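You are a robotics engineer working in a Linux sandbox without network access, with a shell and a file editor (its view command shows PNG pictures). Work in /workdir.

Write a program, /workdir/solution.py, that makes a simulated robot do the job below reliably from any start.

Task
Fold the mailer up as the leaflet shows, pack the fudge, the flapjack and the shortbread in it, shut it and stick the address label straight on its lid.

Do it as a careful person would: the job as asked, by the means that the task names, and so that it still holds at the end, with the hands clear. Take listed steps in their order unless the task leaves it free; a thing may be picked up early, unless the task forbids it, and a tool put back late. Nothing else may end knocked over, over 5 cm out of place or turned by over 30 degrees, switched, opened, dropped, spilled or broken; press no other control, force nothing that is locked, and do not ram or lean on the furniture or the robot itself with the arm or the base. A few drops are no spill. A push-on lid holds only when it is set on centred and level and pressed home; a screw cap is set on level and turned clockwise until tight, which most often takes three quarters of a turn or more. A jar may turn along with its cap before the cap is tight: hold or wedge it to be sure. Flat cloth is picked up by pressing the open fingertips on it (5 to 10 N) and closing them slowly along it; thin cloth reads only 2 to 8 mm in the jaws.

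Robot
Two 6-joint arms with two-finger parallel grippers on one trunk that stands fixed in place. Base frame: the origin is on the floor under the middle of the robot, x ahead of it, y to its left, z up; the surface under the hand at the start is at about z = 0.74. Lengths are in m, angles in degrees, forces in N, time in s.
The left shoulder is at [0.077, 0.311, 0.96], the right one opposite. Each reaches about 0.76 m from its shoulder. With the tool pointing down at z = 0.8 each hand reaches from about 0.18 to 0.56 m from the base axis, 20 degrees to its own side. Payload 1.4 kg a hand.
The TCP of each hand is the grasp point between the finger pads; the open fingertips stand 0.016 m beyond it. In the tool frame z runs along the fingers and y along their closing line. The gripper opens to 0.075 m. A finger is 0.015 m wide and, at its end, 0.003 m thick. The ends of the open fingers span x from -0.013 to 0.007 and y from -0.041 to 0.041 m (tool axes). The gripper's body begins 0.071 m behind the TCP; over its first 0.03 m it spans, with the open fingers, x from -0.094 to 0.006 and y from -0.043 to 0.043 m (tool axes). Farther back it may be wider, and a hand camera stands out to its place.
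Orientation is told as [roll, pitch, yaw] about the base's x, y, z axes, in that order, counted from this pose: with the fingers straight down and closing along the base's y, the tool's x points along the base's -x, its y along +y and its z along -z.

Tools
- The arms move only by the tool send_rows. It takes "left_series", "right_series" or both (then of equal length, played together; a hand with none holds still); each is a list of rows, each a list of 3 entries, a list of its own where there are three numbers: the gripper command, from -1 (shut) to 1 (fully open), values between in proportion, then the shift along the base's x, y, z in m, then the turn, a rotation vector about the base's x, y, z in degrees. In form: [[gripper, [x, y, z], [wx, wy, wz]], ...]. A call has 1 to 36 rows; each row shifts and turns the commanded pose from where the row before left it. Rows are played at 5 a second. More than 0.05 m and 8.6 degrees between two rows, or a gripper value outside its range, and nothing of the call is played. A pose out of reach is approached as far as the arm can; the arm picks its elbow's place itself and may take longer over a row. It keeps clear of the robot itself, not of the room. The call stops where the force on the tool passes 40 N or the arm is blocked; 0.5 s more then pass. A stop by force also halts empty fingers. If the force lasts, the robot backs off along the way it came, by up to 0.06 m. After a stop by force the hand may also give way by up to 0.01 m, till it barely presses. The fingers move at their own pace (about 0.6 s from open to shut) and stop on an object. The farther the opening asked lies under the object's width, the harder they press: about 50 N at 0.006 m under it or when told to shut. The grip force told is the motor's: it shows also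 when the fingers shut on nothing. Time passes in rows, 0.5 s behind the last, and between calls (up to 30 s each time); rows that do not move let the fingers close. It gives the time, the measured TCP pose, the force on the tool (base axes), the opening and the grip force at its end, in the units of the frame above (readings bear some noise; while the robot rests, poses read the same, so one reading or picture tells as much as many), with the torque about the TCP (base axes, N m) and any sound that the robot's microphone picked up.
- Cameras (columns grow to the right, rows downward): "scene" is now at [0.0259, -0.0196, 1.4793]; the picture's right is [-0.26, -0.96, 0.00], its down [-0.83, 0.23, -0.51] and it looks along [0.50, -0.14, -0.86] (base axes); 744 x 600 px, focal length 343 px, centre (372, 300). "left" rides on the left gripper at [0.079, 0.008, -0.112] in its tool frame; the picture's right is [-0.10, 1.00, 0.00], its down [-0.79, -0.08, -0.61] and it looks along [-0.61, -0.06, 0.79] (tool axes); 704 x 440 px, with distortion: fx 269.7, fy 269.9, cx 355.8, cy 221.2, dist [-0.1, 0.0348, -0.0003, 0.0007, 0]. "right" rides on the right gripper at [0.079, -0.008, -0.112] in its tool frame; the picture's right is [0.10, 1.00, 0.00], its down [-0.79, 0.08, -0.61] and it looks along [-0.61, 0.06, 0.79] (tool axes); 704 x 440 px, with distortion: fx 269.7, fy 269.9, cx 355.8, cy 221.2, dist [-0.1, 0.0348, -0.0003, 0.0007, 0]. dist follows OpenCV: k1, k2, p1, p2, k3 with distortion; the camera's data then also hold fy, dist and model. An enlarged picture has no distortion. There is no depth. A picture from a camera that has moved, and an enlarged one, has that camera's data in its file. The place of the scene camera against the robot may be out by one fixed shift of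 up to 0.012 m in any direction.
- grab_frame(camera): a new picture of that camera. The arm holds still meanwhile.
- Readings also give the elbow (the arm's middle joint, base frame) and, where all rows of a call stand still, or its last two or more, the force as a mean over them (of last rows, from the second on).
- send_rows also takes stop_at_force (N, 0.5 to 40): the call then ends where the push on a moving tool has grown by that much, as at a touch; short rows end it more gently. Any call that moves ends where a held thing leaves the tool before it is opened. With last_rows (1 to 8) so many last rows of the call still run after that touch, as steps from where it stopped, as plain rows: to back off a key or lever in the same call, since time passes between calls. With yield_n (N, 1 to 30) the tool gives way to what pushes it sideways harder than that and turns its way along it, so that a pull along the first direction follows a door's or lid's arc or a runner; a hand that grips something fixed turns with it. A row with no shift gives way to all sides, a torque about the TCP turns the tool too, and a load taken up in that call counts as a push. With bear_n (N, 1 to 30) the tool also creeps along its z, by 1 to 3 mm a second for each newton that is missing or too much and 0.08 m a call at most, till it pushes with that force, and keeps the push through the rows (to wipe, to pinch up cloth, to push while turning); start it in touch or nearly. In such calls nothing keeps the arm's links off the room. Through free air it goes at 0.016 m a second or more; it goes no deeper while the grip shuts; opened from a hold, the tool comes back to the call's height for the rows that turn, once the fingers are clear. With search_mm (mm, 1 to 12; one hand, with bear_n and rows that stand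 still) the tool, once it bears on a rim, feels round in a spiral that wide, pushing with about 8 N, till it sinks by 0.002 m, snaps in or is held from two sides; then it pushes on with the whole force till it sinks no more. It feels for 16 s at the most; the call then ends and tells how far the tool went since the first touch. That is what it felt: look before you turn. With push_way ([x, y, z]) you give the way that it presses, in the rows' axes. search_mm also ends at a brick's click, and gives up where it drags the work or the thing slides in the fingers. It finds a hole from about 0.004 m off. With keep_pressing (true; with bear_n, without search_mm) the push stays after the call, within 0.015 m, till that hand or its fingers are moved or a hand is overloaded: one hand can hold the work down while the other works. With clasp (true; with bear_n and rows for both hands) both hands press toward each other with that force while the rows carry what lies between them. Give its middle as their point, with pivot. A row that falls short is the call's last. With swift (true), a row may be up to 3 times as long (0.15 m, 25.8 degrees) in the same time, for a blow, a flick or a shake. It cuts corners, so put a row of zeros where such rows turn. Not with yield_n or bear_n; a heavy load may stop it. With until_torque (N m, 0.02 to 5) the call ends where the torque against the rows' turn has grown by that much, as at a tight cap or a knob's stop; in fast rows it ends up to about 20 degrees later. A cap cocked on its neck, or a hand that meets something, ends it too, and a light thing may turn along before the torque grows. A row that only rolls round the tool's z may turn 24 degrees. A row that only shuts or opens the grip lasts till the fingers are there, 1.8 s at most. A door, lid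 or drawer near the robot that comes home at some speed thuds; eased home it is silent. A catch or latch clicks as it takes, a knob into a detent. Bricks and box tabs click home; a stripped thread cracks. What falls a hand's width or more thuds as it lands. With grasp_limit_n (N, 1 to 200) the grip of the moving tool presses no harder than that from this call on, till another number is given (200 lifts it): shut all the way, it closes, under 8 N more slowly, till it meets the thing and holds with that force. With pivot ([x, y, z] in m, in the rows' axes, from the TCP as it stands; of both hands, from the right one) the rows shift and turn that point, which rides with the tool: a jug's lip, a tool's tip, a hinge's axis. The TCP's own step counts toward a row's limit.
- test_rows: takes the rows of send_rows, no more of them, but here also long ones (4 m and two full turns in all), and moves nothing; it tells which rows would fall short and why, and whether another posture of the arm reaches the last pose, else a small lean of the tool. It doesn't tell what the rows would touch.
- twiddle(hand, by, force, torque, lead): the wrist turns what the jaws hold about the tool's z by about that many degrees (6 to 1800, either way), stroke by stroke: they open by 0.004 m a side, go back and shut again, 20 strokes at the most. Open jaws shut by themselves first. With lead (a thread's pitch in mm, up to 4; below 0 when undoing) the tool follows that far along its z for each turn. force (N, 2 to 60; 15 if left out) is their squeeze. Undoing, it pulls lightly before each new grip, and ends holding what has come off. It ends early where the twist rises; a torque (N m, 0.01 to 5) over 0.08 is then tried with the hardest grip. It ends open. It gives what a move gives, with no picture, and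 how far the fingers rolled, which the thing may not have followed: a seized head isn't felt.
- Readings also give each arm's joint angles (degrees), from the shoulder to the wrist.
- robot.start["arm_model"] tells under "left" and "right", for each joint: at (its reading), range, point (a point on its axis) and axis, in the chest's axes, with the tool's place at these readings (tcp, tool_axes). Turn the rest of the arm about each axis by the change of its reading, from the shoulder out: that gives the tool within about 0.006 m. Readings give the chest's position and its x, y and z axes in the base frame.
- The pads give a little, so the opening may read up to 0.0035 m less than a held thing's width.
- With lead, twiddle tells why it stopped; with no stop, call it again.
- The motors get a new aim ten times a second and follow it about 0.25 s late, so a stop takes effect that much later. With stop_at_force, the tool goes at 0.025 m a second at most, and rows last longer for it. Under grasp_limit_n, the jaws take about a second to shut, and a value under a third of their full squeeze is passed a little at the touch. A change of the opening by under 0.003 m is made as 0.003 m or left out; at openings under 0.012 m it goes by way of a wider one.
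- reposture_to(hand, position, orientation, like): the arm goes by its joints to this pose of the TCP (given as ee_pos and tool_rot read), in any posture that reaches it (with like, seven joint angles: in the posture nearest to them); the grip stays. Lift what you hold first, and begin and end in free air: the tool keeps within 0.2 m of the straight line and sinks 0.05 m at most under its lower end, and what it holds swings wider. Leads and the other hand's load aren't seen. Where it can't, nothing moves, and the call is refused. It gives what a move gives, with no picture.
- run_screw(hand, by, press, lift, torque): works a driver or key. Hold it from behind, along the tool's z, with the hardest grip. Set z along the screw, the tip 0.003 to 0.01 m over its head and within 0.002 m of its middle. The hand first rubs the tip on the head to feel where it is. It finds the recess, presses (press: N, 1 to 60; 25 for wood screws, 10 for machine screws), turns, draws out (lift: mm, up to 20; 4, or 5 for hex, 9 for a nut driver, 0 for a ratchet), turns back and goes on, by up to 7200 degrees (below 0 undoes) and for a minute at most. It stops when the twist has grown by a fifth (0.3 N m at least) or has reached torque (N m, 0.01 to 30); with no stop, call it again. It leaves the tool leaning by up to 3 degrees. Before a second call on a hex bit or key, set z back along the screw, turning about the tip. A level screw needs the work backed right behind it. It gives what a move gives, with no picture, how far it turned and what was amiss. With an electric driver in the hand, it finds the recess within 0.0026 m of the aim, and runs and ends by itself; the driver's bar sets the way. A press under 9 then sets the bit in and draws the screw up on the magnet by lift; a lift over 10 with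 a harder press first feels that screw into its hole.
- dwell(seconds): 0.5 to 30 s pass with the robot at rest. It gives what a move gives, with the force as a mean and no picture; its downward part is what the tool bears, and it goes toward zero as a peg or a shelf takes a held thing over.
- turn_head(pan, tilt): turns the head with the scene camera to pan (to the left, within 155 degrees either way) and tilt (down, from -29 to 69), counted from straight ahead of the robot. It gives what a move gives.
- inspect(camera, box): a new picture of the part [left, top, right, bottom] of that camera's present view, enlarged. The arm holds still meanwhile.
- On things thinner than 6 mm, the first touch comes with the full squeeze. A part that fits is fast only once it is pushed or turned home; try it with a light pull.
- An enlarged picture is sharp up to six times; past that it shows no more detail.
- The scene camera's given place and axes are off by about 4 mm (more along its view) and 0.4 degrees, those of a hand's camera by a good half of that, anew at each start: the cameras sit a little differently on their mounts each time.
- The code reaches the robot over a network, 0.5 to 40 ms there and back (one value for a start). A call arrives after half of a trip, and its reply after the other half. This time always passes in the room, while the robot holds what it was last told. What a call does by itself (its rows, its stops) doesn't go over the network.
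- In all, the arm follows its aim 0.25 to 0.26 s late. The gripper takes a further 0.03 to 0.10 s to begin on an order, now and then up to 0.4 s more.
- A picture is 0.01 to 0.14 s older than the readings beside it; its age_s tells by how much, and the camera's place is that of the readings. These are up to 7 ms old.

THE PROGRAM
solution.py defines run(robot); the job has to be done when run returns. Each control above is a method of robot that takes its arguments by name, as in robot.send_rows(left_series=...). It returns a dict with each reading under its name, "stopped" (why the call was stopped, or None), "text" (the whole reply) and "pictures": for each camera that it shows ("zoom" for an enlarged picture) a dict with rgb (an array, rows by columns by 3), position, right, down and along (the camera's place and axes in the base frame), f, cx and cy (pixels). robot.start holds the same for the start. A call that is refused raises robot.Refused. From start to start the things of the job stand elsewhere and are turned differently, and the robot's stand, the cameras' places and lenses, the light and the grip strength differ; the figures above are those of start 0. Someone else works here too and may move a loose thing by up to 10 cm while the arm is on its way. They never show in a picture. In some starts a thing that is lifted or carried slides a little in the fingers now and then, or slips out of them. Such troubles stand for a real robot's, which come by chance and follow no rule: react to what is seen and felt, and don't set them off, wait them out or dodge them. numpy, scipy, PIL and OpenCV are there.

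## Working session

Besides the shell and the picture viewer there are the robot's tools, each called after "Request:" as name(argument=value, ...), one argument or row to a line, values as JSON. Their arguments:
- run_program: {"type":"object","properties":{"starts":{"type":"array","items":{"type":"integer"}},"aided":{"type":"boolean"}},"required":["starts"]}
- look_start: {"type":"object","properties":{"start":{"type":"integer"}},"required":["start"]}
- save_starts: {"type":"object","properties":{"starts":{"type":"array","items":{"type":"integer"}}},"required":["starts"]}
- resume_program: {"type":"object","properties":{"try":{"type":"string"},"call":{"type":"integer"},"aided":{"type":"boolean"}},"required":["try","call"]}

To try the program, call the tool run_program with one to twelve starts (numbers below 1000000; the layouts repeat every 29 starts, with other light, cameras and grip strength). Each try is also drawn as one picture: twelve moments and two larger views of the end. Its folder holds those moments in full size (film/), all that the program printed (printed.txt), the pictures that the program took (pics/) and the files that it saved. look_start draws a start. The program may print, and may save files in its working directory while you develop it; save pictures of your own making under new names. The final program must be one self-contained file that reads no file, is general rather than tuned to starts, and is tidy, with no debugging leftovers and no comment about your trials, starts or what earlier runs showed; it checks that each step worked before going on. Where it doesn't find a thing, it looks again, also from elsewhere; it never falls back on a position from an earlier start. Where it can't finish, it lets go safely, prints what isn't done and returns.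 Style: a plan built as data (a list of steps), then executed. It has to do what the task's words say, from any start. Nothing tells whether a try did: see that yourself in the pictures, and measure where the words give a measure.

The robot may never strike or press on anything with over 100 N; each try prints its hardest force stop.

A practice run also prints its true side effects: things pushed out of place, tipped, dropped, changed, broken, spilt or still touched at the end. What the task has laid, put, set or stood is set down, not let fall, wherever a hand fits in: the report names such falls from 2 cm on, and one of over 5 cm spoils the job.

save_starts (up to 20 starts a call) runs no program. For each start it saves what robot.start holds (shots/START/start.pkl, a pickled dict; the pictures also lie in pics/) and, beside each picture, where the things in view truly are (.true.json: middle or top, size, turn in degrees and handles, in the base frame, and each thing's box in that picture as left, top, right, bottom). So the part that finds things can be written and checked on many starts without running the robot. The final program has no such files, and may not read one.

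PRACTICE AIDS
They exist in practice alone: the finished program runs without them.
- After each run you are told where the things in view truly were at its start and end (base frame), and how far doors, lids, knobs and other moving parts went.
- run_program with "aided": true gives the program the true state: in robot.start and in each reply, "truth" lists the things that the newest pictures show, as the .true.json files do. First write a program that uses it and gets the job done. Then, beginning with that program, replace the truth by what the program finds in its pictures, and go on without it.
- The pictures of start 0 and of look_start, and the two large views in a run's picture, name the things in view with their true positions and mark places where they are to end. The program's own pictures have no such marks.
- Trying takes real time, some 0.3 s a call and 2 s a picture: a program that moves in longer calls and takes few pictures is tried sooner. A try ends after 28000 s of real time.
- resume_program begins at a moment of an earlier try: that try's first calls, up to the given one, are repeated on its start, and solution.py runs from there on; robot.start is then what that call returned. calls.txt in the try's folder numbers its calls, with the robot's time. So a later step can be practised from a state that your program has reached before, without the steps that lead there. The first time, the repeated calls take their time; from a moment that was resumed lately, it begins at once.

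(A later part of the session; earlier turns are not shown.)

```bash
cd /workdir; cat src/d_job.py
```

```text
# ---------------------------------------------------------------- the job
WORK_X = 368
WALL = 68.7
LID, FLAP = 131, 249.4
LID_TOP, LABEL_X = 70, 20
ENTRY = 110                 # the flap's angle as its edge passes the front wall
DROOP = 33                  # the label's slope as it is brought over the lid
CARRY = 42                  # the fingers' height with a sweet, just clear of the other sweets
LID_GUESSES = [dict(lid=lid, flap=flap) for lid, flap in ((90., 88.), (75., 90.), (70., 55.), (58., 60.), (46., 66.), (35., 52.))]
FRONT_GUESSES = [dict(front=angle) for angle in (0., 18., 33., 48.)]
SOLE = V(.7, 0, 18.5)       # on the level of the fingers' lowest corner, under the middle of a sweet that is held at 30 degrees


def finger(hand, width):
    """The tip of the finger that faces the lid, when the hand stands over the front wall with its camera outward."""
    return V(-2, -SIDE[hand] * (width / 2 + 1.5), 16)


class Job(Rig):
    def survey(self):
        """Finds the mailer, learns the arms' errors on it, and notes what stands round it."""
        self.park()
        self.take(self.robot.turn_head(pan=0, tilt=60))
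        self.find_blank(ez=10, wx=.4, wy=.4)
        self.calibrate()
        self.stand_aside(*SIDE)
        sweets, label = [self.locate_sweet(name) for name in TINTS], self.locate_label()
        self.blocks = [Block(sweet.middle, sweet.way, size) for sweet in sweets for size in (V(120, 88, BOARD), SWEET + BOARD * Z)]
        self.blocks.append(Block(label.middle + 38 * label.way, label.way, FEEDER))
        self.park()

    def recover(self):
        """Lets go of everything, and finds out how the mailer lies."""
        holders, self.grips = self.grips, {}
        for hand in holders:
            self.withdraw(OTHER[hand], OPEN)
            with suppress(Trouble):
                self.release_front(hand)
        if self.holds_sweet():
            with suppress(Trouble):
                self.move({'left': [self.now('left', SOLE).moved((CARD - self.now('left', SOLE).point[2]) * Z)]}, step=10, stop_at_force=15)
        for hand in SIDE:
            self.withdraw(hand, 16)
        for hand in SIDE:
            with suppress(Trouble):
                self.park(hand)
        if self.rolled:
            self.look()
        elif self.blocks:
            self.look([{}] + FRONT_GUESSES + [dict(front=65.)], front=6, back=8, bearL=10, bearR=10)

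    def locate_sweet(self, name):
        return self.search(name, 'left', lambda view, centre, radius: find_sweet(view, name, centre, radius, TABLE + BOARD), V(440, 270), 360)

    def locate_label(self):
        return self.search('label', 'right', lambda view, centre, radius: find_label(view, centre, radius, TABLE + FEEDER[2]), V(410, -400), 280)

    # ------------------------------------------------------------ the front and back walls
    def front_pinch(self, hand, x, lean, tilt, width, press=17, jaws=None, push=0):
        """One fingertip in the front crease, with the jaws that wide; the other may push on the wall's edge."""
        s = SIDE[hand]
        R = spin(X, -tilt) @ spin(Y, s * lean) @ axes(-Z, s * X)
        return Aim(V(s * x, FRONT + 1.5, CARD), R, jaws or width, finger(hand, width) + 7 * X, V(0, push, -press))

    def best_pinch(self, frame):
        """The hand, the place along the front wall and the lean that pinch it best; and their merit, which is ease less lean."""
        def merit(style):
            aims = [self.front_pinch(*style, -3, OPEN).moved(-6 * Y), self.front_pinch(*style, -2, OPEN, 0).moved(70 * Z), self.front_pinch(*style, 38, 64)]
            return min(self.ease(style[0], aims, frame), 10) - style[2] / 5

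        style = max(((hand, x, lean) for lean in (0, 10, 22) for x in (40, -40, 70, -70) for hand in SIDE), key=merit)
        return style, merit(style)

    def nudge(self):
        """Brings the front wall into easier reach: pushes the flat mailer off by its edge, or drags it under two fingertips."""
        points, yaw = self.outline(), self.box['yaw']

        def cost(by):
            x, y, _ = self.frame.origin + self.frame.R @ by
            return max(0, 10 - self.room(points, x, y, yaw)) - self.best_pinch(frame_at(x, y, yaw))[1] + norm(by) / 20

        by = min([far * V(aside, 1, 0) for far in (25, 40, 60) for aside in (0, .3, -.3)] + [V(-30, 0, 0), V(30, 0, 0), V(0, -30, 0)], key=cost)
        hand = 'left' if self.box['y'] > 0 else 'right'
        if by[1] > 0:
            on, by, press = Aim(V(0, -142, 0), spin(X, -24) @ axes(-Z, -Y), OPEN), by + 10 * Y, 4
        else:
            on, by, press = Aim(V(SIDE[hand] * 30, -20, CARD), spin(Y, SIDE[hand] * 25) @ axes(-Z, SIDE[hand] * X), OPEN, TIP + 7 * X), 2 * by, 7
        pull = press * (.7 * unit(by) - Z)
        self.move({hand: [on.moved(V(0, 60, 150)), on.moved(V(0, 10, 70)), on.moved(15 * Z)]})
        self.move({hand: [on, on._replace(force=-press * Z), on._replace(force=pull), on.moved(by, force=pull)]}, step=10, rest=1)
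        self.move({hand: [on.moved(by, force=-press * Z), on.moved(by), on.moved(by + 90 * Z)]})
        self.park(hand)

    def work_lane(self):
        """The y at which the flat mailer can be drawn near and swung up."""
        return self.lane(WORK_X, -70, [(243 * s, y, z) for s in (1, -1) for y, z in ((-120, 0), (-90, 0), (70, 0), (95, 50))] + [(-258, -10, 16)])

    def hover_over_front(self):
        """Brings a hand over the front wall of the flat mailer. Gives how it is to pinch it."""
        for wanted in (5, 2, 0, -1, -2, -3):
            share = self.find_blank()
            expected, (style, merit) = self.frame, self.best_pinch(self.frame)
            if merit < wanted:
                self.nudge()
                continue
            self.move({style[0]: [self.front_pinch(*style, -2, OPEN, 0).moved(up * Z) for up in (100, 55)]}, rest=1)
            if self.look() > .55 * share and norm(self.frame.origin - expected.origin) < 8 and self.frame.R[0] @ expected.R[0] > cos(4):
                return style
            self.park(style[0])
        raise Trouble('no hand has got over the front wall')

    def tip_front(self, style, dip):
        """Pinches the front wall from its crease to its edge, with the outer finger dipped, and tips it up by one stroke."""
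        hand, front = style[0], self.box['front']

        def pinch(*how):                # a raised wall leaves room to keep the fingertip off it
            return self.front_pinch(*style, *how).moved(np.clip((front - 8) / 4, 0, 4.5) * Y)

        self.forget_trim(hand)
        most = next((tilt for tilt in (50, 46, 42) if self.ease(hand, [pinch(tilt, 64)]) > 2), 38)
        self.move({hand: [pinch(-2, OPEN, 0).moved(14 * Z)]})
        self.settle(hand)
        self.move({hand: [pinch(-dip, OPEN, press) for press in (0, 9, 13, 17)]}, step=7, rest=1)
        if front < 10:              # a flat crease is given time to yield
            push, stages = 3, ((12, 3, 6), (17, 3, 6), (23, 3, 6), (30, 2, 4), (most, 0, 1))
        else:
            push, stages = 0, ((most, 0, 1),)
        self.move({hand: [pinch(-dip, WALL * cos(front) + 1, 17, 44, push)]}, rest=5, grasp_limit_n=14)
        span = self.arm[hand].width
        for tilt, push, rest in stages:
            self.move({hand: [pinch(tilt, span, 17, 44, push)]}, turn=4.5, rest=rest)
            if front < 28 and self.arm[hand].width < 52:
                break
        else:
            self.box['front'] = .7 * front + .45 * most - 2
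        back, span = .7 * tilt, self.arm[hand].width
        opening = [pinch(back, width, 9) for width in np.linspace(span + 5, OPEN, 4)]
        self.move({hand: [pinch(back, span, 12, 44), *opening, pinch(back / 3, OPEN, 3), pinch(-2, OPEN, 0).moved(55 * Z)]}, rest=1)

    def raise_front(self):
        """Tips the front wall up till it can be taken by its faces."""
        style = self.hover_over_front()
        for dip in (3, 3, 2.5, 3.5, 3, 2, 4, 3, 3):
            self.look_down(style[0], [{}] + FRONT_GUESSES, front=6)
            if self.box['front'] > 38:
                break
            self.tip_front(style, dip if self.box['front'] < 10 else 2)
        self.move({style[0]: [self.aim(style[0]).moved(50 * Z)]})
        if self.box['front'] < 34:
            raise Trouble('the front wall does not come up')

    def draw_in(self):
        """Draws the mailer by its front wall to the working place, and squares it there."""
        if self.box['front'] < 34:
            self.raise_front()
        y = self.work_lane()

        def ease(style):
            aims = [self.wall_pinch(*style, OPEN, 5), self.wall_pinch(*style, 0), self.wall_pinch(*style, OPEN, 5).moved(70 * Z)]
            return min(self.ease(style[0], aims), self.ease(style[0], aims, frame_at(WORK_X, y)))

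        styles = [(hand, x, 13, lean) for hand in (self.nearer_hand(y), *SIDE) for lean in (25, 35, 45) for x in (70, 40, -40, -70)]
        style = max(styles, key=lambda style: min(ease(style), 3))
        self.park(OTHER[style[0]])
        self.grip_front(*style)
        self.slide(style[0], x=WORK_X, y=y, yaw=-90)
        if style != styles[0]:
            self.free_front()

    def wall_pinch(self, hand, x, z, lean, width, gap=0):
        """Fingers astride the upright front wall, with the one inside at a gap from it."""
        s = SIDE[hand]
        return Aim(V(s * x, FRONT + 3 + gap, z), spin(X, -3) @ spin(Y, s * lean) @ axes(-Z, s * X), width, finger(hand, max(width, CARD)))

    def grip_front(self, hand, x, z, lean):
        """Sets one fingertip in the front crease and closes the other on the wall, which stands it upright."""
        def pinch(*how):
            return self.wall_pinch(hand, x, z, lean, *how)

        wide = 30 if self.rolled else OPEN
        self.forget_trim(hand)
        self.move({hand: [pinch(wide, 5).moved((130 - z) * Z), pinch(wide, 5).moved((80 - z) * Z)]})
        self.move({hand: [pinch(wide, 5)] + [pinch(width) for width in np.arange(wide - 12, 8, -7)] + [pinch(0)]}, step=25, rest=2, grasp_limit_n=200)
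        self.box['front'] = 93.
        self.attach(hand, 'front')
        self.box['front'] = 90.
        self.check_card('the front wall', hand)
        self.move({hand: [self.carry(hand)]})

    def release_front(self, hand):
        """Opens the outer finger only, so that the wall springs back without moving the mailer, and lifts the hand."""
        inner = self.aim(hand).about(finger(hand, CARD))._replace(force=np.zeros(3))
        self.box['front'] = (46., 84., 89.)[len(self.rolled)]
        self.grips.pop(hand, None)
        widths = np.arange(13, 30 if self.rolled else OPEN, 8)
        self.move({hand: [inner.moved(min(width / 8, 5) * Y, width=width, at=finger(hand, width)) for width in widths]}, rest=1)
        self.move({hand: [self.aim(hand).moved(V(SIDE[hand] * 20, 0, 105 - inner.point[2]))]})

    def hold_front(self, hand, lean=32):
        """Has that hand hold the front wall, unless it does so firmly already."""
        if hand not in self.grips or self.arm[hand].squeeze < 25:
            self.free_front()
            self.look(front=5, back=10, lid=3)
            self.grip_front(hand, *((50, 40, 40) if self.rolled else (70, 13, lean)))

    def free_front(self):
        for hand in list(self.grips):
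            self.release_front(hand)
        self.park()

    def let_go(self, hand, back):
        """Opens the jaws and draws them off along the fingers."""
        free = self.aim(hand)._replace(width=30, force=np.zeros(3))
        self.move({hand: [free]}, rest=1)
        self.move({hand: [free.moved(-back * free.R[:, 2])]})

    def slide(self, hand, **place):
        """Draws the mailer over the table by the wall in that hand."""
        start, end = (V(box['x'], box['y'], box['yaw']) for box in (self.box, dict(self.box, **place)))
        path = [self.carry(hand, x=x, y=y, yaw=yaw).moved(8 * Z) for x, y, yaw in (start, self.waypoint(start, end), end)]
        self.move({hand: path + [self.carry(hand, **place)]}, step=25, turn=4, rest=1)
        self.box.update(place)
        self.shift((self.now(hand).point - self.aim(hand).point) * V(1, 1, 0))

    @staticmethod
    def nearer_hand(y):
        return 'left' if y > 8 else 'right'

    def fold_back(self):
        """Pins the back wall to the table, and swings the base over it by the front wall."""
        hand = next(iter(self.grips), self.nearer_hand(self.box['y']))
        other, s = OTHER[hand], SIDE[hand]
        if self.box['back'] > 45:
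            return
        self.hold_front(hand, 25)
        self.slide(hand, x=308, yaw=-90)

        def swing(up, wall, across, along):
            force = across * V(0, sin(up), cos(up)) + along * V(0, cos(up), -sin(up))
            return self.carry(hand, pitch=-up, front=wall - up).moved(2 * BACK * V(0, 1 - cos(up), sin(up)), force=force)

        pin = Aim(V(-s * 70, BACK + 56, CARD), spin(X, -12) @ spin(Y, -s * 25) @ axes(-Z, -s * X))
        self.move({other: [pin.moved(V(-s * 25, -10, 80)), pin.moved(15 * Z)]})
        self.move({other: [pin, pin._replace(force=-14 * Z)]}, step=8, rest=1)
        self.move({hand: [swing(up, 90 + up / 8, 2 + up / 30, 1) for up in (15, 30, 45, 60, 75, 93)]}, step=20, rest=1)
        self.insist(hand, Y, slacken=False)
        self.move({hand: [swing(93, 101, self.aim(hand).force[1], 12)]}, rest=1)
        self.insist(hand, Y, most=4, slacken=False)
        across = self.aim(hand).force[1] - 12 * cos(93)
        self.move({other: [pin, pin.moved(V(-s * 20, 10, 30)), pin.moved(V(-s * 120, 10, 130))]})
        self.move({hand: [swing(up, 102, across, along) for up, along in ((102, 10), (115, 7), (128, 5), (140, 5))]}, step=20, rest=1)
        self.wait(10)
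        back = (125, 2.5, 3), (105, 1.5, 3), (85, 0, 2), (60, 0, 0), (40, 0, 0), (20, 0, 0), (6, 0, 0)
        self.move({hand: [swing(up, 90 + up / 12, across, along) for up, across, along in back]}, step=20, rest=1)
        self.box['back'] = 65.
        self.slide(hand, x=WORK_X + 7)
        self.park(other)
        self.look([dict(back=back) for back in (65., 45., 20.)], back=6, lid=3, front=3, bearL=5, bearR=5)
        if self.box['back'] < 45:
            raise Trouble('the back wall has not stayed up')

    def set_back(self):
        """Bends the back wall nearly flat onto the base by its ear, so that it stays upright afterwards."""
        hand, other, s, ear = 'left', 'right', -1, 'bearL'
        grip = Aim(V(s * 130, BACK + 44, CARD / 2), axes(V(-s * cos(55), -sin(55), 0), Y))

        def bend(wall, kink=0, force=0):
            return self.on(ear, grip, back=wall, **{ear: -kink}).about(TIP - 20 * Z)._replace(force=-force * Z)

        self.hold_front(other)
        self.slide(other, x=WORK_X + 7, y=self.lane(WORK_X + 7, self.box['y'], [(s * 268, y, 42) for y in (-20, 10, 40)]), yaw=-90)
        astride = bend(self.box['back'] + 7, -self.box[ear])._replace(width=40)
        self.move({hand: [astride.moved(V(s * 90, 0, 70)), astride.moved(-45 * astride.R[:, 2])]})
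        self.settle(hand)
< truncated lines 276-585 >
...nd], self.aim(hand)._replace(width=13, force=np.zeros(3))
        clear = free.moved(-34 * free.R[:, 2] + s * 3 * X)
        self.move({hand: [free]}, rest=2)
        self.move({hand: [clear]}, step=15)
        self.move({hand: [clear.moved(V(s * 90, 10, 60), R=spin(Z, s * 45) @ spin(X, -30) @ clear.R)]})

    def lid_point(self, panel, reach, lid, flap=0):
        """A point on the outside of the lid or its flap, that far beyond the crease between them."""
        return self.on(panel, Aim(V(8, FLAP + reach, 0), np.eye(3)), lid=lid, flap=flap).point

    @staticmethod
    def bracket(point, tilt, width, ahead, down, finger=1):
        """The right hand with its front (1) or back (-1) fingertip at that point."""
        return Aim(point, spin(X, tilt) @ spin(Y, 20) @ axes(-Z, X), width, V(-2, finger * width / 2, 18), V(0, ahead, -down))

    def tuck_wings(self):
        """Turns both wings in at once, so that the mailer itself is not turned, and leads the lid down till they are inside."""
        def both(*steps):
            return {hand: [self.wing_grip(hand, *step) for step in steps] for hand in SIDE}

        def bear(lid, down=0):
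            return self.bracket(self.lid_point('flap', 12, lid, 52 + 2 * down), 0, 30, 0, down)

        self.look(lid=8, flap=12)
        astride = both((8, self.box['lid'] + self.box['back'] - 90, 44))
        self.move({hand: [aim.moved(-back * aim.R[:, 2]) for back in (90, 50)] for hand, (aim,) in astride.items()})
        self.settle(*SIDE)
        self.move({hand: [aim, aim._replace(width=0)] for hand, (aim,) in astride.items()}, step=15, rest=2, grasp_limit_n=200)
        self.check_card('a wing', *SIDE)
        self.move(both((25,), (45,), (65,), (80,), (93,)), turn=5, rest=1)
        self.move(both((93, 12), (92, 24), (91, 33)), step=6, turn=4, rest=1)
        self.box.update(wingL=89., wingR=89., lid=31.)
        self.leave_wing('right')
        self.look(lid=4, flap=8)
        above = bear(self.box['lid'])
        self.move({'right': [above.moved(V(150, -20, 50)), above.moved(V(0, -10, 40)), above.moved(12 * Z)]})
        self.settle('right')
        self.move({'right': [above, bear(32, 2.5)]}, step=6, rest=1)
        self.leave_wing('left')
        for each in (35, 4), (42, 4), (50, 3):
            self.move({'right': [bear(*each)]}, step=5, rest=1)
        self.insist('right', -Z, 3, 4)
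        self.wait(3)
        self.move({'right': [bear(40), bear(36).moved(25 * Z), bear(36).moved(V(150, -20, 50))]}, step=25)
        self.box['lid'] = 36.

    def pin_mailer(self, hand, x):
        """Bears on the ridge of that hand's side wall, that far from the middle, so that the mailer does not slide."""
        s = SIDE[hand]
        for more in (0, -3, 4):
            ridge = Aim(V(s * (x + more), -5, 72), spin(Y, s * 27) @ axes(-Z, -Y))
            self.move({hand: [ridge.moved(V(s * 50, 0, 60)), ridge.moved(V(s * 4, 0, 14))]})
            self.settle(hand)
            self.move({hand: [ridge._replace(force=-force * Z) for force in (0, 7, 14)]}, step=8, rest=1)
            if self.now(hand).point[2] > 67.5:
                return
        raise Trouble('the fingers slip off the ridge')

    def unpin_mailer(self, hand):
        off = self.aim(hand)._replace(force=np.zeros(3))
        self.move({hand: [off, off.moved(V(SIDE[hand] * 15, 0, 20)), off.moved(V(SIDE[hand] * 90, 0, 70))]})

    def lift_lid(self):
        """Lifts a lid that has come down with its flap outside, by a fingertip under that flap."""
        def under(lid, flap, by):
            return self.label_grip(0, 0, 30, 35).moved(self.lid_point('flap', 62, lid, flap) + V(25, *by))

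        lid, flap = self.box['lid'], self.box['flap']
        self.move({'right': [under(lid, flap, (-25, 60)), under(lid, flap, (-22, -30))]})
        self.move({'right': [under(lid, flap, (18, -30))]}, step=12)
        self.move({'right': [under(angle, 48, (20, -10))._replace(force=2 * Z) for angle in np.linspace(lid, 42, 5)]}, step=10, rest=1)
        self.wait(4)
        self.move({'right': [under(52, 50, (20, -25)), under(52, 50, (-40, -25)), under(52, 50, (-40, 50))]}, step=15)
        self.park('right')
        self.box['lid'] = 46.

    def bracketed(self):
        """The lid's and the flap's angle, by where the right hand's two fingertips lie on them."""
        front, back = (self.now('right', V(-2, side * self.arm['right'].width / 2, 18)).point - V(0, BACK, LID_TOP) for side in (1, -1))
        lid = atan(-back[1], back[2])
        flap = front + 1.5 * Y - (FLAP - LID) * V(0, -sin(lid), cos(lid))
        return lid, atan(-flap[1], flap[2]) % 360 - lid

    def tuck_flap(self):
        """Folds the flap with one fingertip, and with the other on the lid lowers the flap's edge behind the front wall."""
        hand = 'right'

        def fold(lid, flap, ahead=0, down=0, reach=42):
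            return self.bracket(self.lid_point('flap', reach, lid, flap), max(lid - 46, -3), 60, ahead, down)

        def press(lid, tilt, width, down):
            return self.bracket(self.lid_point('lid', -58, lid), tilt, width, 0, down, -1)

        self.look(LID_GUESSES[2:], lid=6, flap=8)
        self.pin_mailer('left', 91.5)
        if self.box['lid'] > 57:
            self.lift_lid()
            self.look(LID_GUESSES[2:], lid=6, flap=8)
        lid, flap = self.box['lid'] - 2, self.box['flap'] + 3
        above = fold(lid, flap)
        self.move({hand: [above.moved(45 * Z), above.moved(14 * Z)]})
        self.settle(hand)
        self.move({hand: [above]}, step=6)
        sag = 0
        for each in ((lid + 50) / 2, 68, 0, 2), (49, 82, 1.2, 2.5), (51, 96, 2.6, 2.8), (52, 106, 3.3, 2.8):
            self.move({hand: [fold(*each).moved(sag * Z)]}, step=5, rest=1)
            sag += np.clip((fold(*each).point - self.now(hand).point)[2] - 1, 0, 6)
        goal, ahead, down, before = 52, 3.3, 2.8, 0
        for _ in range(14):         # folded less the flap lands on the wall, and folded more it wedges in the jaws
            lid, flap = self.bracketed()
            if lid > 63:
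                break
            if goal > 60 and lid < before + 1 and flap < 116:
                ahead += 1.7
            elif flap > 106 or goal > 60:
                down = down + 1 if goal > lid + 3 else max(down, 3.5)
                ahead -= 1.2 if goal == 52 else .4
                goal = min(goal + 5, 69)
            ahead, before = np.clip(ahead + np.clip((ENTRY - flap) / 5, -1.5, 1), -1, 8), lid
            self.move({hand: [fold(goal, ENTRY, ahead, min(down, 9)).moved(sag * Z)]}, step=5, rest=1)
        if lid < 61:
            raise Trouble('the flap does not go in behind the front wall')
        for each in (69, 16, 68, 4), (73, 9, 75, 5), (80, 3, 75, 7):
            self.move({hand: [press(*each)]}, step=5, turn=4, rest=1)
        self.unpin_mailer('left')
        self.move({hand: [press(92, 0, 75, 10)]}, step=5, turn=4, rest=1)
        self.wait(10)
        light = self.aim(hand)._replace(force=np.zeros(3))
        self.move({hand: [light, light.moved(70 * Z)]}, step=15)
        self.park()
        if self.look(LID_GUESSES, lid=4, flap=4) < .6 or self.box['lid'] < 86 or self.box['flap'] < 80:
            raise Trouble('the lid has not stayed shut')
        self.box.update(lid=91., flap=88.)

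    # ------------------------------------------------------------ the label
    @staticmethod
    def label_grip(y, z, pitch, slant, width=0):
        """An aim for the tip of the right hand's lower finger, in the frame of a label that lies level."""
        R = spin(X, -pitch) @ axes(V(-sin(slant), cos(slant), 0), -X)
        return Aim(V(0, y, z), R, width, V(-2, -np.sign(R[2, 1]) * width / 2, 16))

    def peel_label(self):
        """Pinches the label's overhang and peels it off the feeder. Gives the slant at which the fingers hold it."""
        hand, top = 'right', FEEDER[2]
        self.stand_aside(hand)
        label = self.locate_label()
        for _ in range(3):
            feeder = frame_at(*label.middle[:2], atan(label.way[1], label.way[0]) - 90)
            style = max(((45, 15), (45, 10), (55, 15), (45, 20), (58, 20), (45, 5), (58, 27)), key=lambda style: min(5, self.ease(
                hand, [self.label_grip(y, top + z, *style, 36) for y, z in ((-68, -17), (-70, 40), (-30, 0), (-12, 70))], feeder)))
            self.move({hand: [self.label_grip(-70, top + z, *style, 36) for z in (70, 20)]}, feeder, rest=1)
            expected, label = label, find_label(self.hand_view(hand), label.middle, 170, TABLE + top)
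            if not label:
                raise Trouble('the label is not ahead of the hand')
            if norm(label.middle - expected.middle) < 12 and label.way @ expected.way > cos(8):
                break
            self.move({hand: [self.label_grip(-70, top + 70, *style, 36)]}, feeder)
        feeder = frame_at(*label.middle[:2], atan(label.way[1], label.way[0]) - 90)
        self.move({hand: [self.label_grip(-68, top - 17, *style, 36)]}, feeder)
        self.settle(hand)
        self.move({hand: [self.label_grip(-32, top - 17, *style, 36)]}, feeder, step=12, rest=1)
        self.settle(hand)
        self.move({hand: [self.label_grip(-30, top, *style, 36)]}, feeder, step=6, rest=1)
        self.move({hand: [self.label_grip(-30, top, *style, width) for width in (30, 24, 18, 12, 0)]}, feeder, rest=2, grasp_limit_n=200)
        self.move({hand: [self.label_grip(y, top + z, *style) for y, z in ((-22, 22), (-12, 48), (-12, 70))]}, feeder, step=6, rest=1)
        self.move({hand: [self.label_grip(-12, top + 100, *style)]}, feeder)
        return style[1]

    @staticmethod
    def on_label(x, y, down=0, along=0):
        """The left hand's shut fingertips on the lid, that far from the label's middle."""
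        return Aim(V(LABEL_X + x, y, LID_TOP), spin(X, 12) @ spin(Y, -45) @ axes(-Z, -Y), force=V(0, along, -down))

    def label_on_lid(self):
        """The label as it lies on the lid, in the mailer's frame; None if it is not there."""
        self.look(lid=2)
        middle = self.frame.out(self.on_label(0, 0)).point
        label = find_label(self.zoom(middle, 130), middle, 110, middle[2])
        return label and label._replace(middle=(label.middle - self.frame.origin) @ self.frame.R, way=label.way @ self.frame.R)

    def label_in_jaws(self):
        """How far the held label lies aside of the fingertip, and by how much it is turned."""
        tip = self.arm['right'].now().point
        line = hanging_label(self.zoom(tip, 130), tip, self.frame.R, DROOP)
        if not line and self.arm['right'].width < .15:
            raise Trouble('the label is not in the jaws')
        return line or (0, 0)

    def stick_label(self):
        """Lays the label on the lid from its far end on, and pins it while the fingers slide out."""
        if self.label_on_lid():
            return
        slant, pin = self.peel_label(), self.on_label(-12, 30)
        free, aside, turned = 68, 0, 0

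        def hold(rise, width=0, back=0):
            aim = self.label_grip(45 - np.sqrt(free ** 2 - min(rise, free * sin(DROOP)) ** 2) - back, LID_TOP + rise, 30, slant, width)
            return aim._replace(point=spin(Z, -turned) @ aim.point + (LABEL_X - aside) * X, R=spin(Z, -turned) @ aim.R)

        self.look(lid=2)
        self.move({'right': [hold(100), hold(60)]}, rest=1)
        aside, turned = self.label_in_jaws()
        self.move({'right': [hold(54)]})
        self.settle('right')
        self.move({'right': [hold(rise) for rise in (free * sin(DROOP), 28, 18, 6)]}, step=6, rest=1)
        self.move({'left': [pin.moved(V(-108, 0, 110)), pin.moved(40 * Z), pin.moved(12 * Z)]})
        self.move({'left': [pin, pin._replace(force=-5 * Z)]}, step=6, rest=2)
        self.move({'right': [hold(6, 20)]}, rest=2)
        self.move({'right': [hold(6, 20, 45)]}, step=6, rest=1)
        self.move({'right': [hold(6, 20, 45).moved(V(60, -10, 70))], 'left': [pin._replace(force=-5 * Z)]})
        self.move({'left': [pin, pin.moved(70 * Z)]}, step=15)
        self.park()
        if not self.label_on_lid():
            raise Trouble('the label is not on the lid')

    def rub_label(self):
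        """Rubs the label down in three strokes, while the other hand keeps the mailer in place."""
        label = self.label_on_lid()
        aside, ahead = np.clip(label.middle[:2] - V(LABEL_X, 0), -12, 12) if label else (0, 0)
        self.pin_mailer('right', 88)
        self.move({'left': [self.on_label(-120, 38).moved(110 * Z), self.on_label(0, 38).moved(40 * Z)]})
        for x in (0, -20, 20):
            stroke = [self.on_label(aside + x, ahead + y, *push) for y, *push in ((38, 0), (38, 5), (38, 5), (34, 5, -2), (-40, 5, -2), (-40, 5), (-40, 0))]
            self.move({'left': [stroke[0].moved(12 * Z)]})
            self.move({'left': stroke + [stroke[-1].moved(14 * Z)]}, step=10)
        self.move({'left': [self.aim('left').moved(V(-40, 0, 60))]})
        self.unpin_mailer('right')
        self.park()
        label = self.label_on_lid()
        if not label:
            raise Trouble('the label is not on the lid')
        print(f'The label lies {abs(atan(*label.way[:2])):.1f} degrees off straight.')


PLAN = (
    ('find the mailer and the things round it', Job.survey),
    ('raise the front wall', Job.raise_front),
    ('draw the mailer near', Job.draw_in),
    ('raise the back wall', Job.fold_back),
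    ('crease the back wall', Job.set_back),
    ('turn in the left ears', Job.fold_ears, 'left'),
    ('roll in the left wall', Job.roll_side, 'left'),
    ('press the left wall home', Job.seat_side, 'left'),
    ('turn in the right ears', Job.fold_ears, 'right'),
    ('roll in the right wall', Job.roll_side, 'right'),
    ('press the right wall home', Job.seat_side, 'right'),
    ('bring the mailer to the sweets', Job.bring_to_sweets),
    ('pack the fudge', Job.pack, 'fudge', 35),
    ('pack the flapjack', Job.pack, 'flapjack', -35),
    ('make room between them', Job.spread),
    ('pack the shortbread', Job.pack, 'shortbread', 0),
    ('bring the mailer between the hands', Job.bring_to_hands),
    ('fold the tuck flap', Job.fold_flap),
    ('tuck in the wings', Job.tuck_wings),
    ('tuck in the flap and shut the lid', Job.tuck_flap),
    ('stick the label on', Job.stick_label),
    ('rub the label down', Job.rub_label),
)
TRIES = 4


def attempt(job, what, step, *details):
    """Carries out a step; after trouble the hands let go and it is begun anew."""
    for _ in range(TRIES):
        try:
            step(job, *details)
            return True
        except (Trouble, job.robot.Refused) as trouble:
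            print(f'Trying to {what}: {trouble}.')
            job.recover()
    return False


def run(robot):
    job = Job(robot)
    for k, step in enumerate(PLAN):
        if not attempt(job, *step):
            print('Not done:', '; '.join(what for what, *_ in PLAN[k:]))
            return
    print('The mailer is folded, packed, shut and labelled.')
```

```bash
cd /workdir; sed -n 274,590p src/d_job.py
```

```text
        self.move({hand: [astride.moved(V(s * 90, 0, 70)), astride.moved(-45 * astride.R[:, 2])]})
        self.settle(hand)
        self.move({hand: [astride, astride._replace(width=0)]}, step=15, rest=1, grasp_limit_n=200)
        self.check_card('the back ear', hand)
        self.release_front(other)
        self.park(other)
        arc = (80, 0, 4), (100, 0, 6), (120, 0, 8), (138, 14, 12), (147, 34, 16), (155, 54, 19)
        self.move({hand: [bend(*each) for each in arc]}, turn=5, rest=1)
        self.wait(12)
        self.move({hand: [bend(wall, kink, force / 2) for wall, kink, force in arc[-2:1:-1]] + [bend(105), bend(90)]}, turn=5, rest=1)
        self.let_go(hand, 60)
        self.move({hand: [self.aim(hand).moved(V(s * 90, -20, 40))]})
        self.park()
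        self.box.update(front=42., **{ear: -20.})
        self.look([dict(back=back) for back in (90., 75.)], back=6, lid=3, front=8, bearL=8, bearR=8)
        if self.box['back'] < 78:
            raise Trouble('the back wall does not stand upright')

    # ------------------------------------------------------------ the side walls
    def fold_ears(self, hand):
        """Brings that side of the mailer where the hand has room, and turns its two ears in."""
        s, side, other = SIDE[hand], 'LR'[SIDE[hand] > 0], OTHER[hand]
        self.hold_front(other)
        reach = [(s * x, y, z) for x, z in ((256, 16), (322, 60)) for y in (-40, 0, 30)]
        self.slide(other, x=380, y=self.lane(380, 0 if s > 0 else self.box['y'], reach), yaw=-90)
        self.look(back=5, lid=3, **{'bear' + side: 10})
        self.fold_ear(hand, 'back')
        if s < 0:
            self.draw_back_up(hand)
        self.fold_ear(hand, 'front')
        self.park(hand)
        self.look(back=5, lid=3, **{'bear' + side: 10, 'fear' + side: 10})

    def fold_ear(self, hand, wall):
        """Pushes an ear well past square with the shut fingers."""
        s = SIDE[hand]
        name = wall[0] + 'ear' + 'LR'[s > 0]

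        def push(angle, off=5, force=0):
            face = self.on(name, Aim(V(s * 140, (BACK + 32) * (1 if wall == 'back' else -1), -off), np.eye(3), force=force * Z), **{name: angle})
            if wall == 'front':
                return face._replace(R=spin(Y, s * 38) @ axes(-Z, s * X))
            return face._replace(R=spin(Z, -s * .4 * min(angle, 150)) @ spin(Y, s * 42) @ axes(-Z, -Y))

        first = int(min(self.box[name], 0))
        start = push(first, 22)
        self.move({hand: [start.moved(V(s * 70, 0, 90)), start.moved(V(s * 30, 0, 30)), start]})
        self.move({hand: [push(angle, force=.5 + angle / 100) for angle in np.linspace(first, 164 if wall == 'back' else 134, 14)]}, rest=1)
        self.wait(8 if wall == 'back' else 4)
        self.move({hand: [push(angle, off) for angle, off in ((130, 5), (110, 8), (90, 14), (80, 24))]})
        self.move({hand: [self.aim(hand).moved(V(s * 50, -30 * (wall == 'back'), 70))]})
        self.box[name] = 80.

    def draw_back_up(self, hand):
        """Draws the back wall upright by its folded ear."""
        grip = Aim(V(SIDE[hand] * 97, BACK + 31, 33), axes(V(0, -cos(46), -sin(46)), Z))
        astride = self.on('back', grip, back=78).moved(SIDE[hand] * 4 * X, width=42)
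        self.move({hand: [astride.moved(-70 * astride.R[:, 2]), astride]})
        self.move({hand: [self.on('back', grip, back=78)]}, rest=2, grasp_limit_n=200)
        self.move({hand: [self.on('back', grip, back=angle) for angle in (84, 96)]}, turn=4, rest=2)
        self.move({hand: [self.on('back', grip, back=88)]})
        self.let_go(hand, 70)

    @staticmethod
    def over_side(hand, x, z, lean, width=0, inward=0, down=0, finger=-1):
        """The hand across its side wall, with the inner (-1) or outer (1) fingertip that far out and up."""
        s = SIDE[hand]
        R = spin(X, 15) @ spin(Y, s * lean) @ axes(-Z, -Y)
        at = V(-2, np.sign(R[0, 1]) * s * finger * (width / 2 + 1.5 * (finger < 0)), 16)
        return Aim(V(s * x, -20, z), R, width, at, V(-s * inward, 0, -down))

    def roll_side(self, hand):
        """Lifts a side wall and rolls it over the ears, with one finger on each of its halves."""
        s, side, other = SIDE[hand], 'LR'[SIDE[hand] > 0], OTHER[hand]
        halves = [name + side for name in ('outer', 'top', 'inner')]

        def tip(*how):
            return self.over_side(hand, *how)

        def astride(z, width, inward, down, lean, x=101):
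            return self.over_side(hand, x, z, lean, width, inward, down, 1)

        def braced(force):
            return [self.carry(other)._replace(force=s * force * X)]

        if hand in self.rolled:
            return
        self.hold_front(other)
        if self.box[halves[0]]:
            self.look([dict(zip(halves, angles)) for angles in ((0., 0., 0.), (25., 25., 15.), (45., 48., 45.))], **dict.fromkeys(halves, 10))
        flat = self.box[halves[0]] < 25
        self.box.update(dict.fromkeys(halves, 45.))
        if flat:
            self.move({other: [self.carry(other, roll=-s * 10).moved((98 * sin(10) + 2) * Z)], hand: [tip(262, 110, 28)]})
            self.move({hand: [tip(259, 24, 28), tip(240, 17, 34), tip(225, 16, 42)]}, step=20)
            self.move({hand: [tip(217, 52, 48)], other: [self.carry(other)]}, step=15)
            path = [tip(185, 80, 48, 20, 1, -1), tip(140, 98, 40, 50, 2.5, -.5), tip(92, 108, 25, 70, 4, 0), tip(68, 100, 18, 70, 5, 3)]
        else:
            self.move({hand: [astride(z, OPEN, 0, 0, 55, 195) for z in (110, 32)]})
            path = [astride(32, OPEN, 1, 0, 55, 140), astride(40, OPEN, 3, 0, 50, 106), astride(52, OPEN, 4, 3, 30, 106)]
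        self.move({hand: path + [tip(52, 84, 14, 66, 5, 6), tip(50, 68, 12, 62, 4, 7)], other: braced(2)}, step=12, rest=1)
        self.move({hand: [astride(54, 46, 8, 8, 8), astride(42, 40, 8, 10, 3)], other: braced(4)}, step=6, rest=1)
        self.move({hand: [astride(28, 34, 8, 10, 2), astride(16, 32, 8, 7, 2)]}, step=6, rest=1)
        self.latch(hand)
        self.rolled.append(hand)
        self.box.update(dict.fromkeys(halves + ['fear' + side, 'bear' + side], 90.), back=89.)
        self.move({hand: [self.aim(hand)._replace(width=22)]}, rest=2, grasp_limit_n=200)
        self.let_go(hand, 80)

    def latch(self, hand):
        """Squeezes the rolled wall, and slides down it with a light grip, which draws its tabs into the slots."""
        def astride(z, width, inward, down):
            return self.over_side(hand, 101, z, 0, width, inward, down, 1)

        shut, clicks = astride(18, 9, 0, 0)._replace(width=0), self.clicks
        for grip in (13, 13, 16, 10, 13, 16):
            self.insist(hand, -Z, 4, 6, False)
            self.move({hand: [astride(16, 20, 6, 3), shut], OTHER[hand]: [self.carry(OTHER[hand])]}, step=6, rest=4, grasp_limit_n=200)
            if self.arm[hand].width < 7:
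                raise Trouble('the side wall is not in the jaws')
            if self.arm[hand].width < 11:
                self.move({hand: [shut]}, rest=3, grasp_limit_n=grip)
                for force in (10, 18, 24, 30):
                    if self.clicks < clicks + 2 and self.now(hand).point[2] > 8 and self.arm[hand].squeeze < grip + 12:
                        self.move({hand: [shut._replace(force=-force * Z)]}, rest=2)
                self.move({hand: [shut.moved((self.now(hand).point - shut.point) * Z, force=-3 * Z)]}, rest=1)
            if self.clicks > clicks:
                return
            self.move({hand: [astride(16, 26, 6, 3)]}, rest=2, grasp_limit_n=200)
        raise Trouble('the tabs have not clicked into their slots')

    def seat_side(self, hand):
        """Presses a side wall home by its ridge."""
        s = SIDE[hand]
        ridge = Aim(V(s * 93, -12, 71), spin(Y, s * 10) @ axes(-Z, s * X), 40)
        self.move({hand: [ridge.moved(V(s * 10, -10, 28)), ridge.moved(12 * Z)]})
        self.move({hand: [ridge._replace(force=-force * Z) for force in (0, 7, 14, 20)]}, step=8, rest=3)
        self.move({hand: [ridge, ridge.moved(V(s * 10, -10, 40))]})
        self.park(hand)
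        if self.clicks < 2 * len(self.rolled):
            raise Trouble('one tab has not clicked into its slot')

    # ------------------------------------------------------------ packing
    def bring_to_sweets(self):
        self.hold_front('left')
        nearest = min(block.middle[1] for block in self.blocks[:-1])
        self.slide('left', x=380, y=self.lane(380, np.clip(nearest - 280, -60, 40)), yaw=-90)
        self.free_front()
        self.look(back=2, lid=8, flap=5)

    def astride_sweet(self, sweet):
        """An aim astride a sweet that leans along it, as it must to fit in the mailer later; None if it is out of reach."""
        way = sweet.way * np.sign(sweet.way[1])
        for lean in (0, 4, -4, 8, -8):
            for end in (1, -1):
                R = spin(way, -lean) @ axes(-Z * cos(30) - end * way * sin(30), end * way)
                aim = self.frame.into(Aim(sweet.middle, R, 72, SOLE))
                if self.ease('left', [aim.moved(-20 * Z), aim.moved(75 * Z)]) > 1.5:
                    return aim

    def draw_near(self, sweet):
        """Hooks a sweet that lies too far off and draws it toward the robot."""
        out = unit(cross(sweet.way, Z) * np.sign(sweet.way[1]))
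        hook = self.frame.into(Aim(sweet.middle + 38 * out, axes(out * sin(42) - Z * cos(42), -out), 0, TIP + 7 * X))
        by = -80 * out @ self.frame.R
        self.move({'left': [hook.moved(by + 90 * Z), hook.moved(30 * Z)]})
        self.settle('left')
        self.move({'left': [hook, hook.moved(by), hook.moved(by * .85 + 25 * Z), hook.moved(by + 110 * Z)]}, step=12)

    def gaps_beside(self, name, sweet):
        """The room that the other sweets leave at the two long sides of this one, each toward that side."""
        view = self.zoom(sweet.middle, 150)
        others = [find_sweet(view, other, sweet.middle, 150, TABLE + BOARD) for other in TINTS if other != name]
        blocks = [Block(other.middle, other.way, SWEET) for other in others if other]
        sides = cross(sweet.way, Z), cross(Z, sweet.way)
        edge = sweet.middle * V(1, 1, 0) + np.outer((-12, 12), sweet.way)
        return sorted(((clearance(edge + SWEET[1] / 2 * side, blocks), side @ self.frame.R) for side in sides), key=lambda gap: gap[0])

    def turn_away(self, grip, side):
        """Pushes a sweet by one corner, so that it turns away from another that lies too close on that side."""
        along = cross(side, Z) * np.sign(cross(side, Z) @ grip.R[:, 2])
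        start = grip.moved(19 * side - 62 * along, width=0)
        self.move({'left': [start.moved(60 * Z), start.moved(25 * Z)]}, rest=2)
        self.settle('left')
        self.move({'left': [start, start.moved(36 * along)]}, step=8, rest=1)
        self.move({'left': [start.moved(25 * along), start.moved(25 * along + 70 * Z)]})

    def hover_over_sweet(self, name):
        """Brings the left hand over a sweet. Gives an aim astride it at which the fingers miss the other sweets."""
        hand, earlier = 'left', None
        for _ in range(5):
            expected = self.locate_sweet(name)
            grip, ((gap, side), (other_gap, _)) = self.astride_sweet(expected), self.gaps_beside(name, expected)
            if not grip:
                self.draw_near(expected)
            elif gap < 7:
                self.turn_away(grip, side)
            else:
                self.move({hand: [grip.moved(90 * Z), grip.moved(34 * Z - 30 * grip.R[:, 2])]}, rest=1)
                sweet = find_sweet(self.hand_view(hand), name, expected.middle, 170, TABLE + BOARD) or earlier
                earlier = expected          # where glare hides it from the hand, two like finds of the scene camera will do
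                grip = sweet and norm(sweet.middle - expected.middle) < 15 and abs(sweet.way @ expected.way) > cos(10) and self.astride_sweet(sweet)
                if grip:
                    near, far = (min((room - 3) / 2, 12) for room in (gap, other_gap))
                    return grip.moved((near - far) / 2 * side, width=SWEET[1] + near + far)
            self.stand_aside(hand)
        raise Trouble(f'the hand has not got over the {name}')

    def pick(self, name):
        """Takes a sweet by its long sides. Gives how high above its foot the fingers hold it."""
        hand, grip = 'left', self.hover_over_sweet(name)
        self.move({hand: [grip.moved(22 * Z)]})
        self.settle(hand)
        self.move({hand: [grip, grip.moved(-22 * Z)]}, step=10, rest=1)
        floor = self.now(hand).point[2]
        if floor > BOARD + 9:
            raise Trouble(f'the fingers have not got past the {name}')
        grip = grip.moved((floor + 5 - grip.point[2]) * Z)
        self.move({hand: [grip.moved(4 * Z), grip]})
        self.move({hand: [grip._replace(width=0)]}, rest=3, grasp_limit_n=12)
        height = self.now(hand).point[2] - floor
        self.check_held(name)
        self.move({hand: [grip.moved((CARRY - grip.point[2]) * Z, width=0)]})
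        self.check_held(name)
        return height

    def holds_sweet(self):
        arm = self.arm['left']
        return not arm.aim.width and abs(arm.width - SWEET[1]) < 7 and arm.squeeze > 3

    def check_held(self, name):
        if not self.holds_sweet() or self.arm['left'].squeeze < 9:
            raise Trouble(f'the {name} is not firmly in the jaws')

    def packed(self, name):
        return share_inside(self.zoom(self.frame.origin, 190), name, self.frame) > .3

    def pack(self, name, x):
        """Lays a sweet in the mailer, that far from its middle. The last one goes between the others, which the fingers cannot pass."""
        hand = 'left'
        self.stand_aside(hand)
        if self.packed(name):
            return
        height = self.pick(name)
        inside = Aim(V(x, 3, CARD + height if x else CARD + SWEET[2] - 2), axes(V(0, sin(30), -cos(30)), -Y), 0, SOLE)
        beside = max((inside._replace(point=V(-225, y, CARRY)) for y in range(-20, 70, 10)), key=lambda aim: min(self.ease(hand, [aim]), 8))
        self.move({hand: [beside]})
        self.check_held(name)
        self.look(lid=8)
        low, high, over = (inside._replace(point=point) for point in (V(-195, 0, CARRY + 12), V(-160, -8, 94), V(x, -5, 98)))
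        self.move({hand: [low, high, over, over, inside.moved(25 * Z)]}, step=45)
        if self.holds_sweet():
            self.settle(hand)
            self.move({hand: [inside.moved(-2 * Z)]}, step=10, rest=1)
            self.move({hand: [inside._replace(width=55)]}, rest=2)
            self.move({hand: [inside.moved(25 * Z, width=55)]}, step=12)
        self.leave_box()
        if not self.packed(name):
            raise Trouble(f'the {name} is not in the mailer')

    def spread(self):
        """Parts the first two sweets with the opening jaws."""
        hand = 'left'
        inside = Aim(V(0, 13, CARD + 3), axes(V(0, sin(38), -cos(38)), -Y), 0, TIP + 7 * X)
        self.move({hand: [inside.moved(V(-150, -40, 110)), inside.moved(V(0, -20, 100)), inside.moved(28 * Z)]}, rest=1)
        self.settle(hand)
        self.move({hand: [inside]}, step=10, rest=1, grasp_limit_n=200)
        self.move({hand: [inside._replace(width=width) for width in (12, 22, 32, 40, 46)]}, rest=1)
        self.move({hand: [inside.moved(25 * Z, width=42)]}, step=12)
        self.leave_box()

    def leave_box(self):
        now = self.aim('left')
        above = now.moved(V(0, -15, 105 - now.point[2]))
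        self.move({'left': [above, above.moved(V(-170, -20, 20))]})

    # ------------------------------------------------------------ shutting
    def bring_to_hands(self):
        self.hold_front('right')
        self.slide('right', x=450, y=self.lane(450, -25), yaw=-90)
        self.free_front()

    def fold_flap(self, hand='right'):
        """Takes the tuck flap by its faces and tips it past square, bearing down on the lid so that the mailer stays put."""
        self.look(lid=8, flap=5)
        s, upright = SIDE[hand], 90 - self.box['back']

        def hold(angle, lid=0, width=0, force=0):
            grip = Aim(V(s * 22, FLAP + 44, CARD / 2), axes(V(-s * sin(33), -cos(33), 0), s * X), width)
            return self.on('flap', grip, lid=upright + lid, flap=angle)._replace(force=-force * Z)

        astride = hold(16, self.box['lid'] - upright, 50).moved(12 * Y)
        self.move({hand: [astride.moved(V(s * 70, -50, 70)), astride.moved(-45 * astride.R[:, 2])]})
        self.settle(hand)
        self.move({hand: [astride, astride.moved(-6 * Y, width=28), hold(12, 4)]}, step=12, rest=2, grasp_limit_n=200)
        self.check_card('the tuck flap', hand)
        self.move({hand: [hold(35, 0, 0, 3), hold(60, -3, 0, 5), hold(80, -6, 0, 5), hold(98, -10, 0, 5)]}, turn=5, rest=1)
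        self.wait(6)
        self.move({hand: [hold(78, -4, 0, 3), hold(56), hold(56, 0, 24), hold(56, 0, 24)]})
        free = self.aim(hand)
        self.move({hand: [free.moved(-35 * free.R[:, 2]), free.moved(V(s * 120, -40, 50))]})
        self.box.update(lid=upright + 2, flap=53.)
        self.park()

    def wing_grip(self, hand, angle, lid=0, width=0):
        s = SIDE[hand]
        wing = 'wing' + 'LR'[s > 0]
        aim = Aim(V(s * 127, LID + 78, CARD / 2), axes(V(-s * cos(37), -sin(37), 0), -Y), width, force=angle / 60 * Z * (width == 0))
        return self.on(wing, aim, **{wing: angle, 'lid': 90 - self.box['back'] + lid})

    def leave_wing(self, hand):
        s, free = SIDE[hand], self.aim(hand)._replace(width=13, force=np.zeros(3))
        clear = free.moved(-34 * free.R[:, 2] + s * 3 * X)
        self.move({hand: [free]}, rest=2)
        self.move({hand: [clear]}, step=15)
        self.move({hand: [clear.moved(V(s * 90, 10, 60), R=spin(Z, s * 45) @ spin(X, -30) @ clear.R)]})
```

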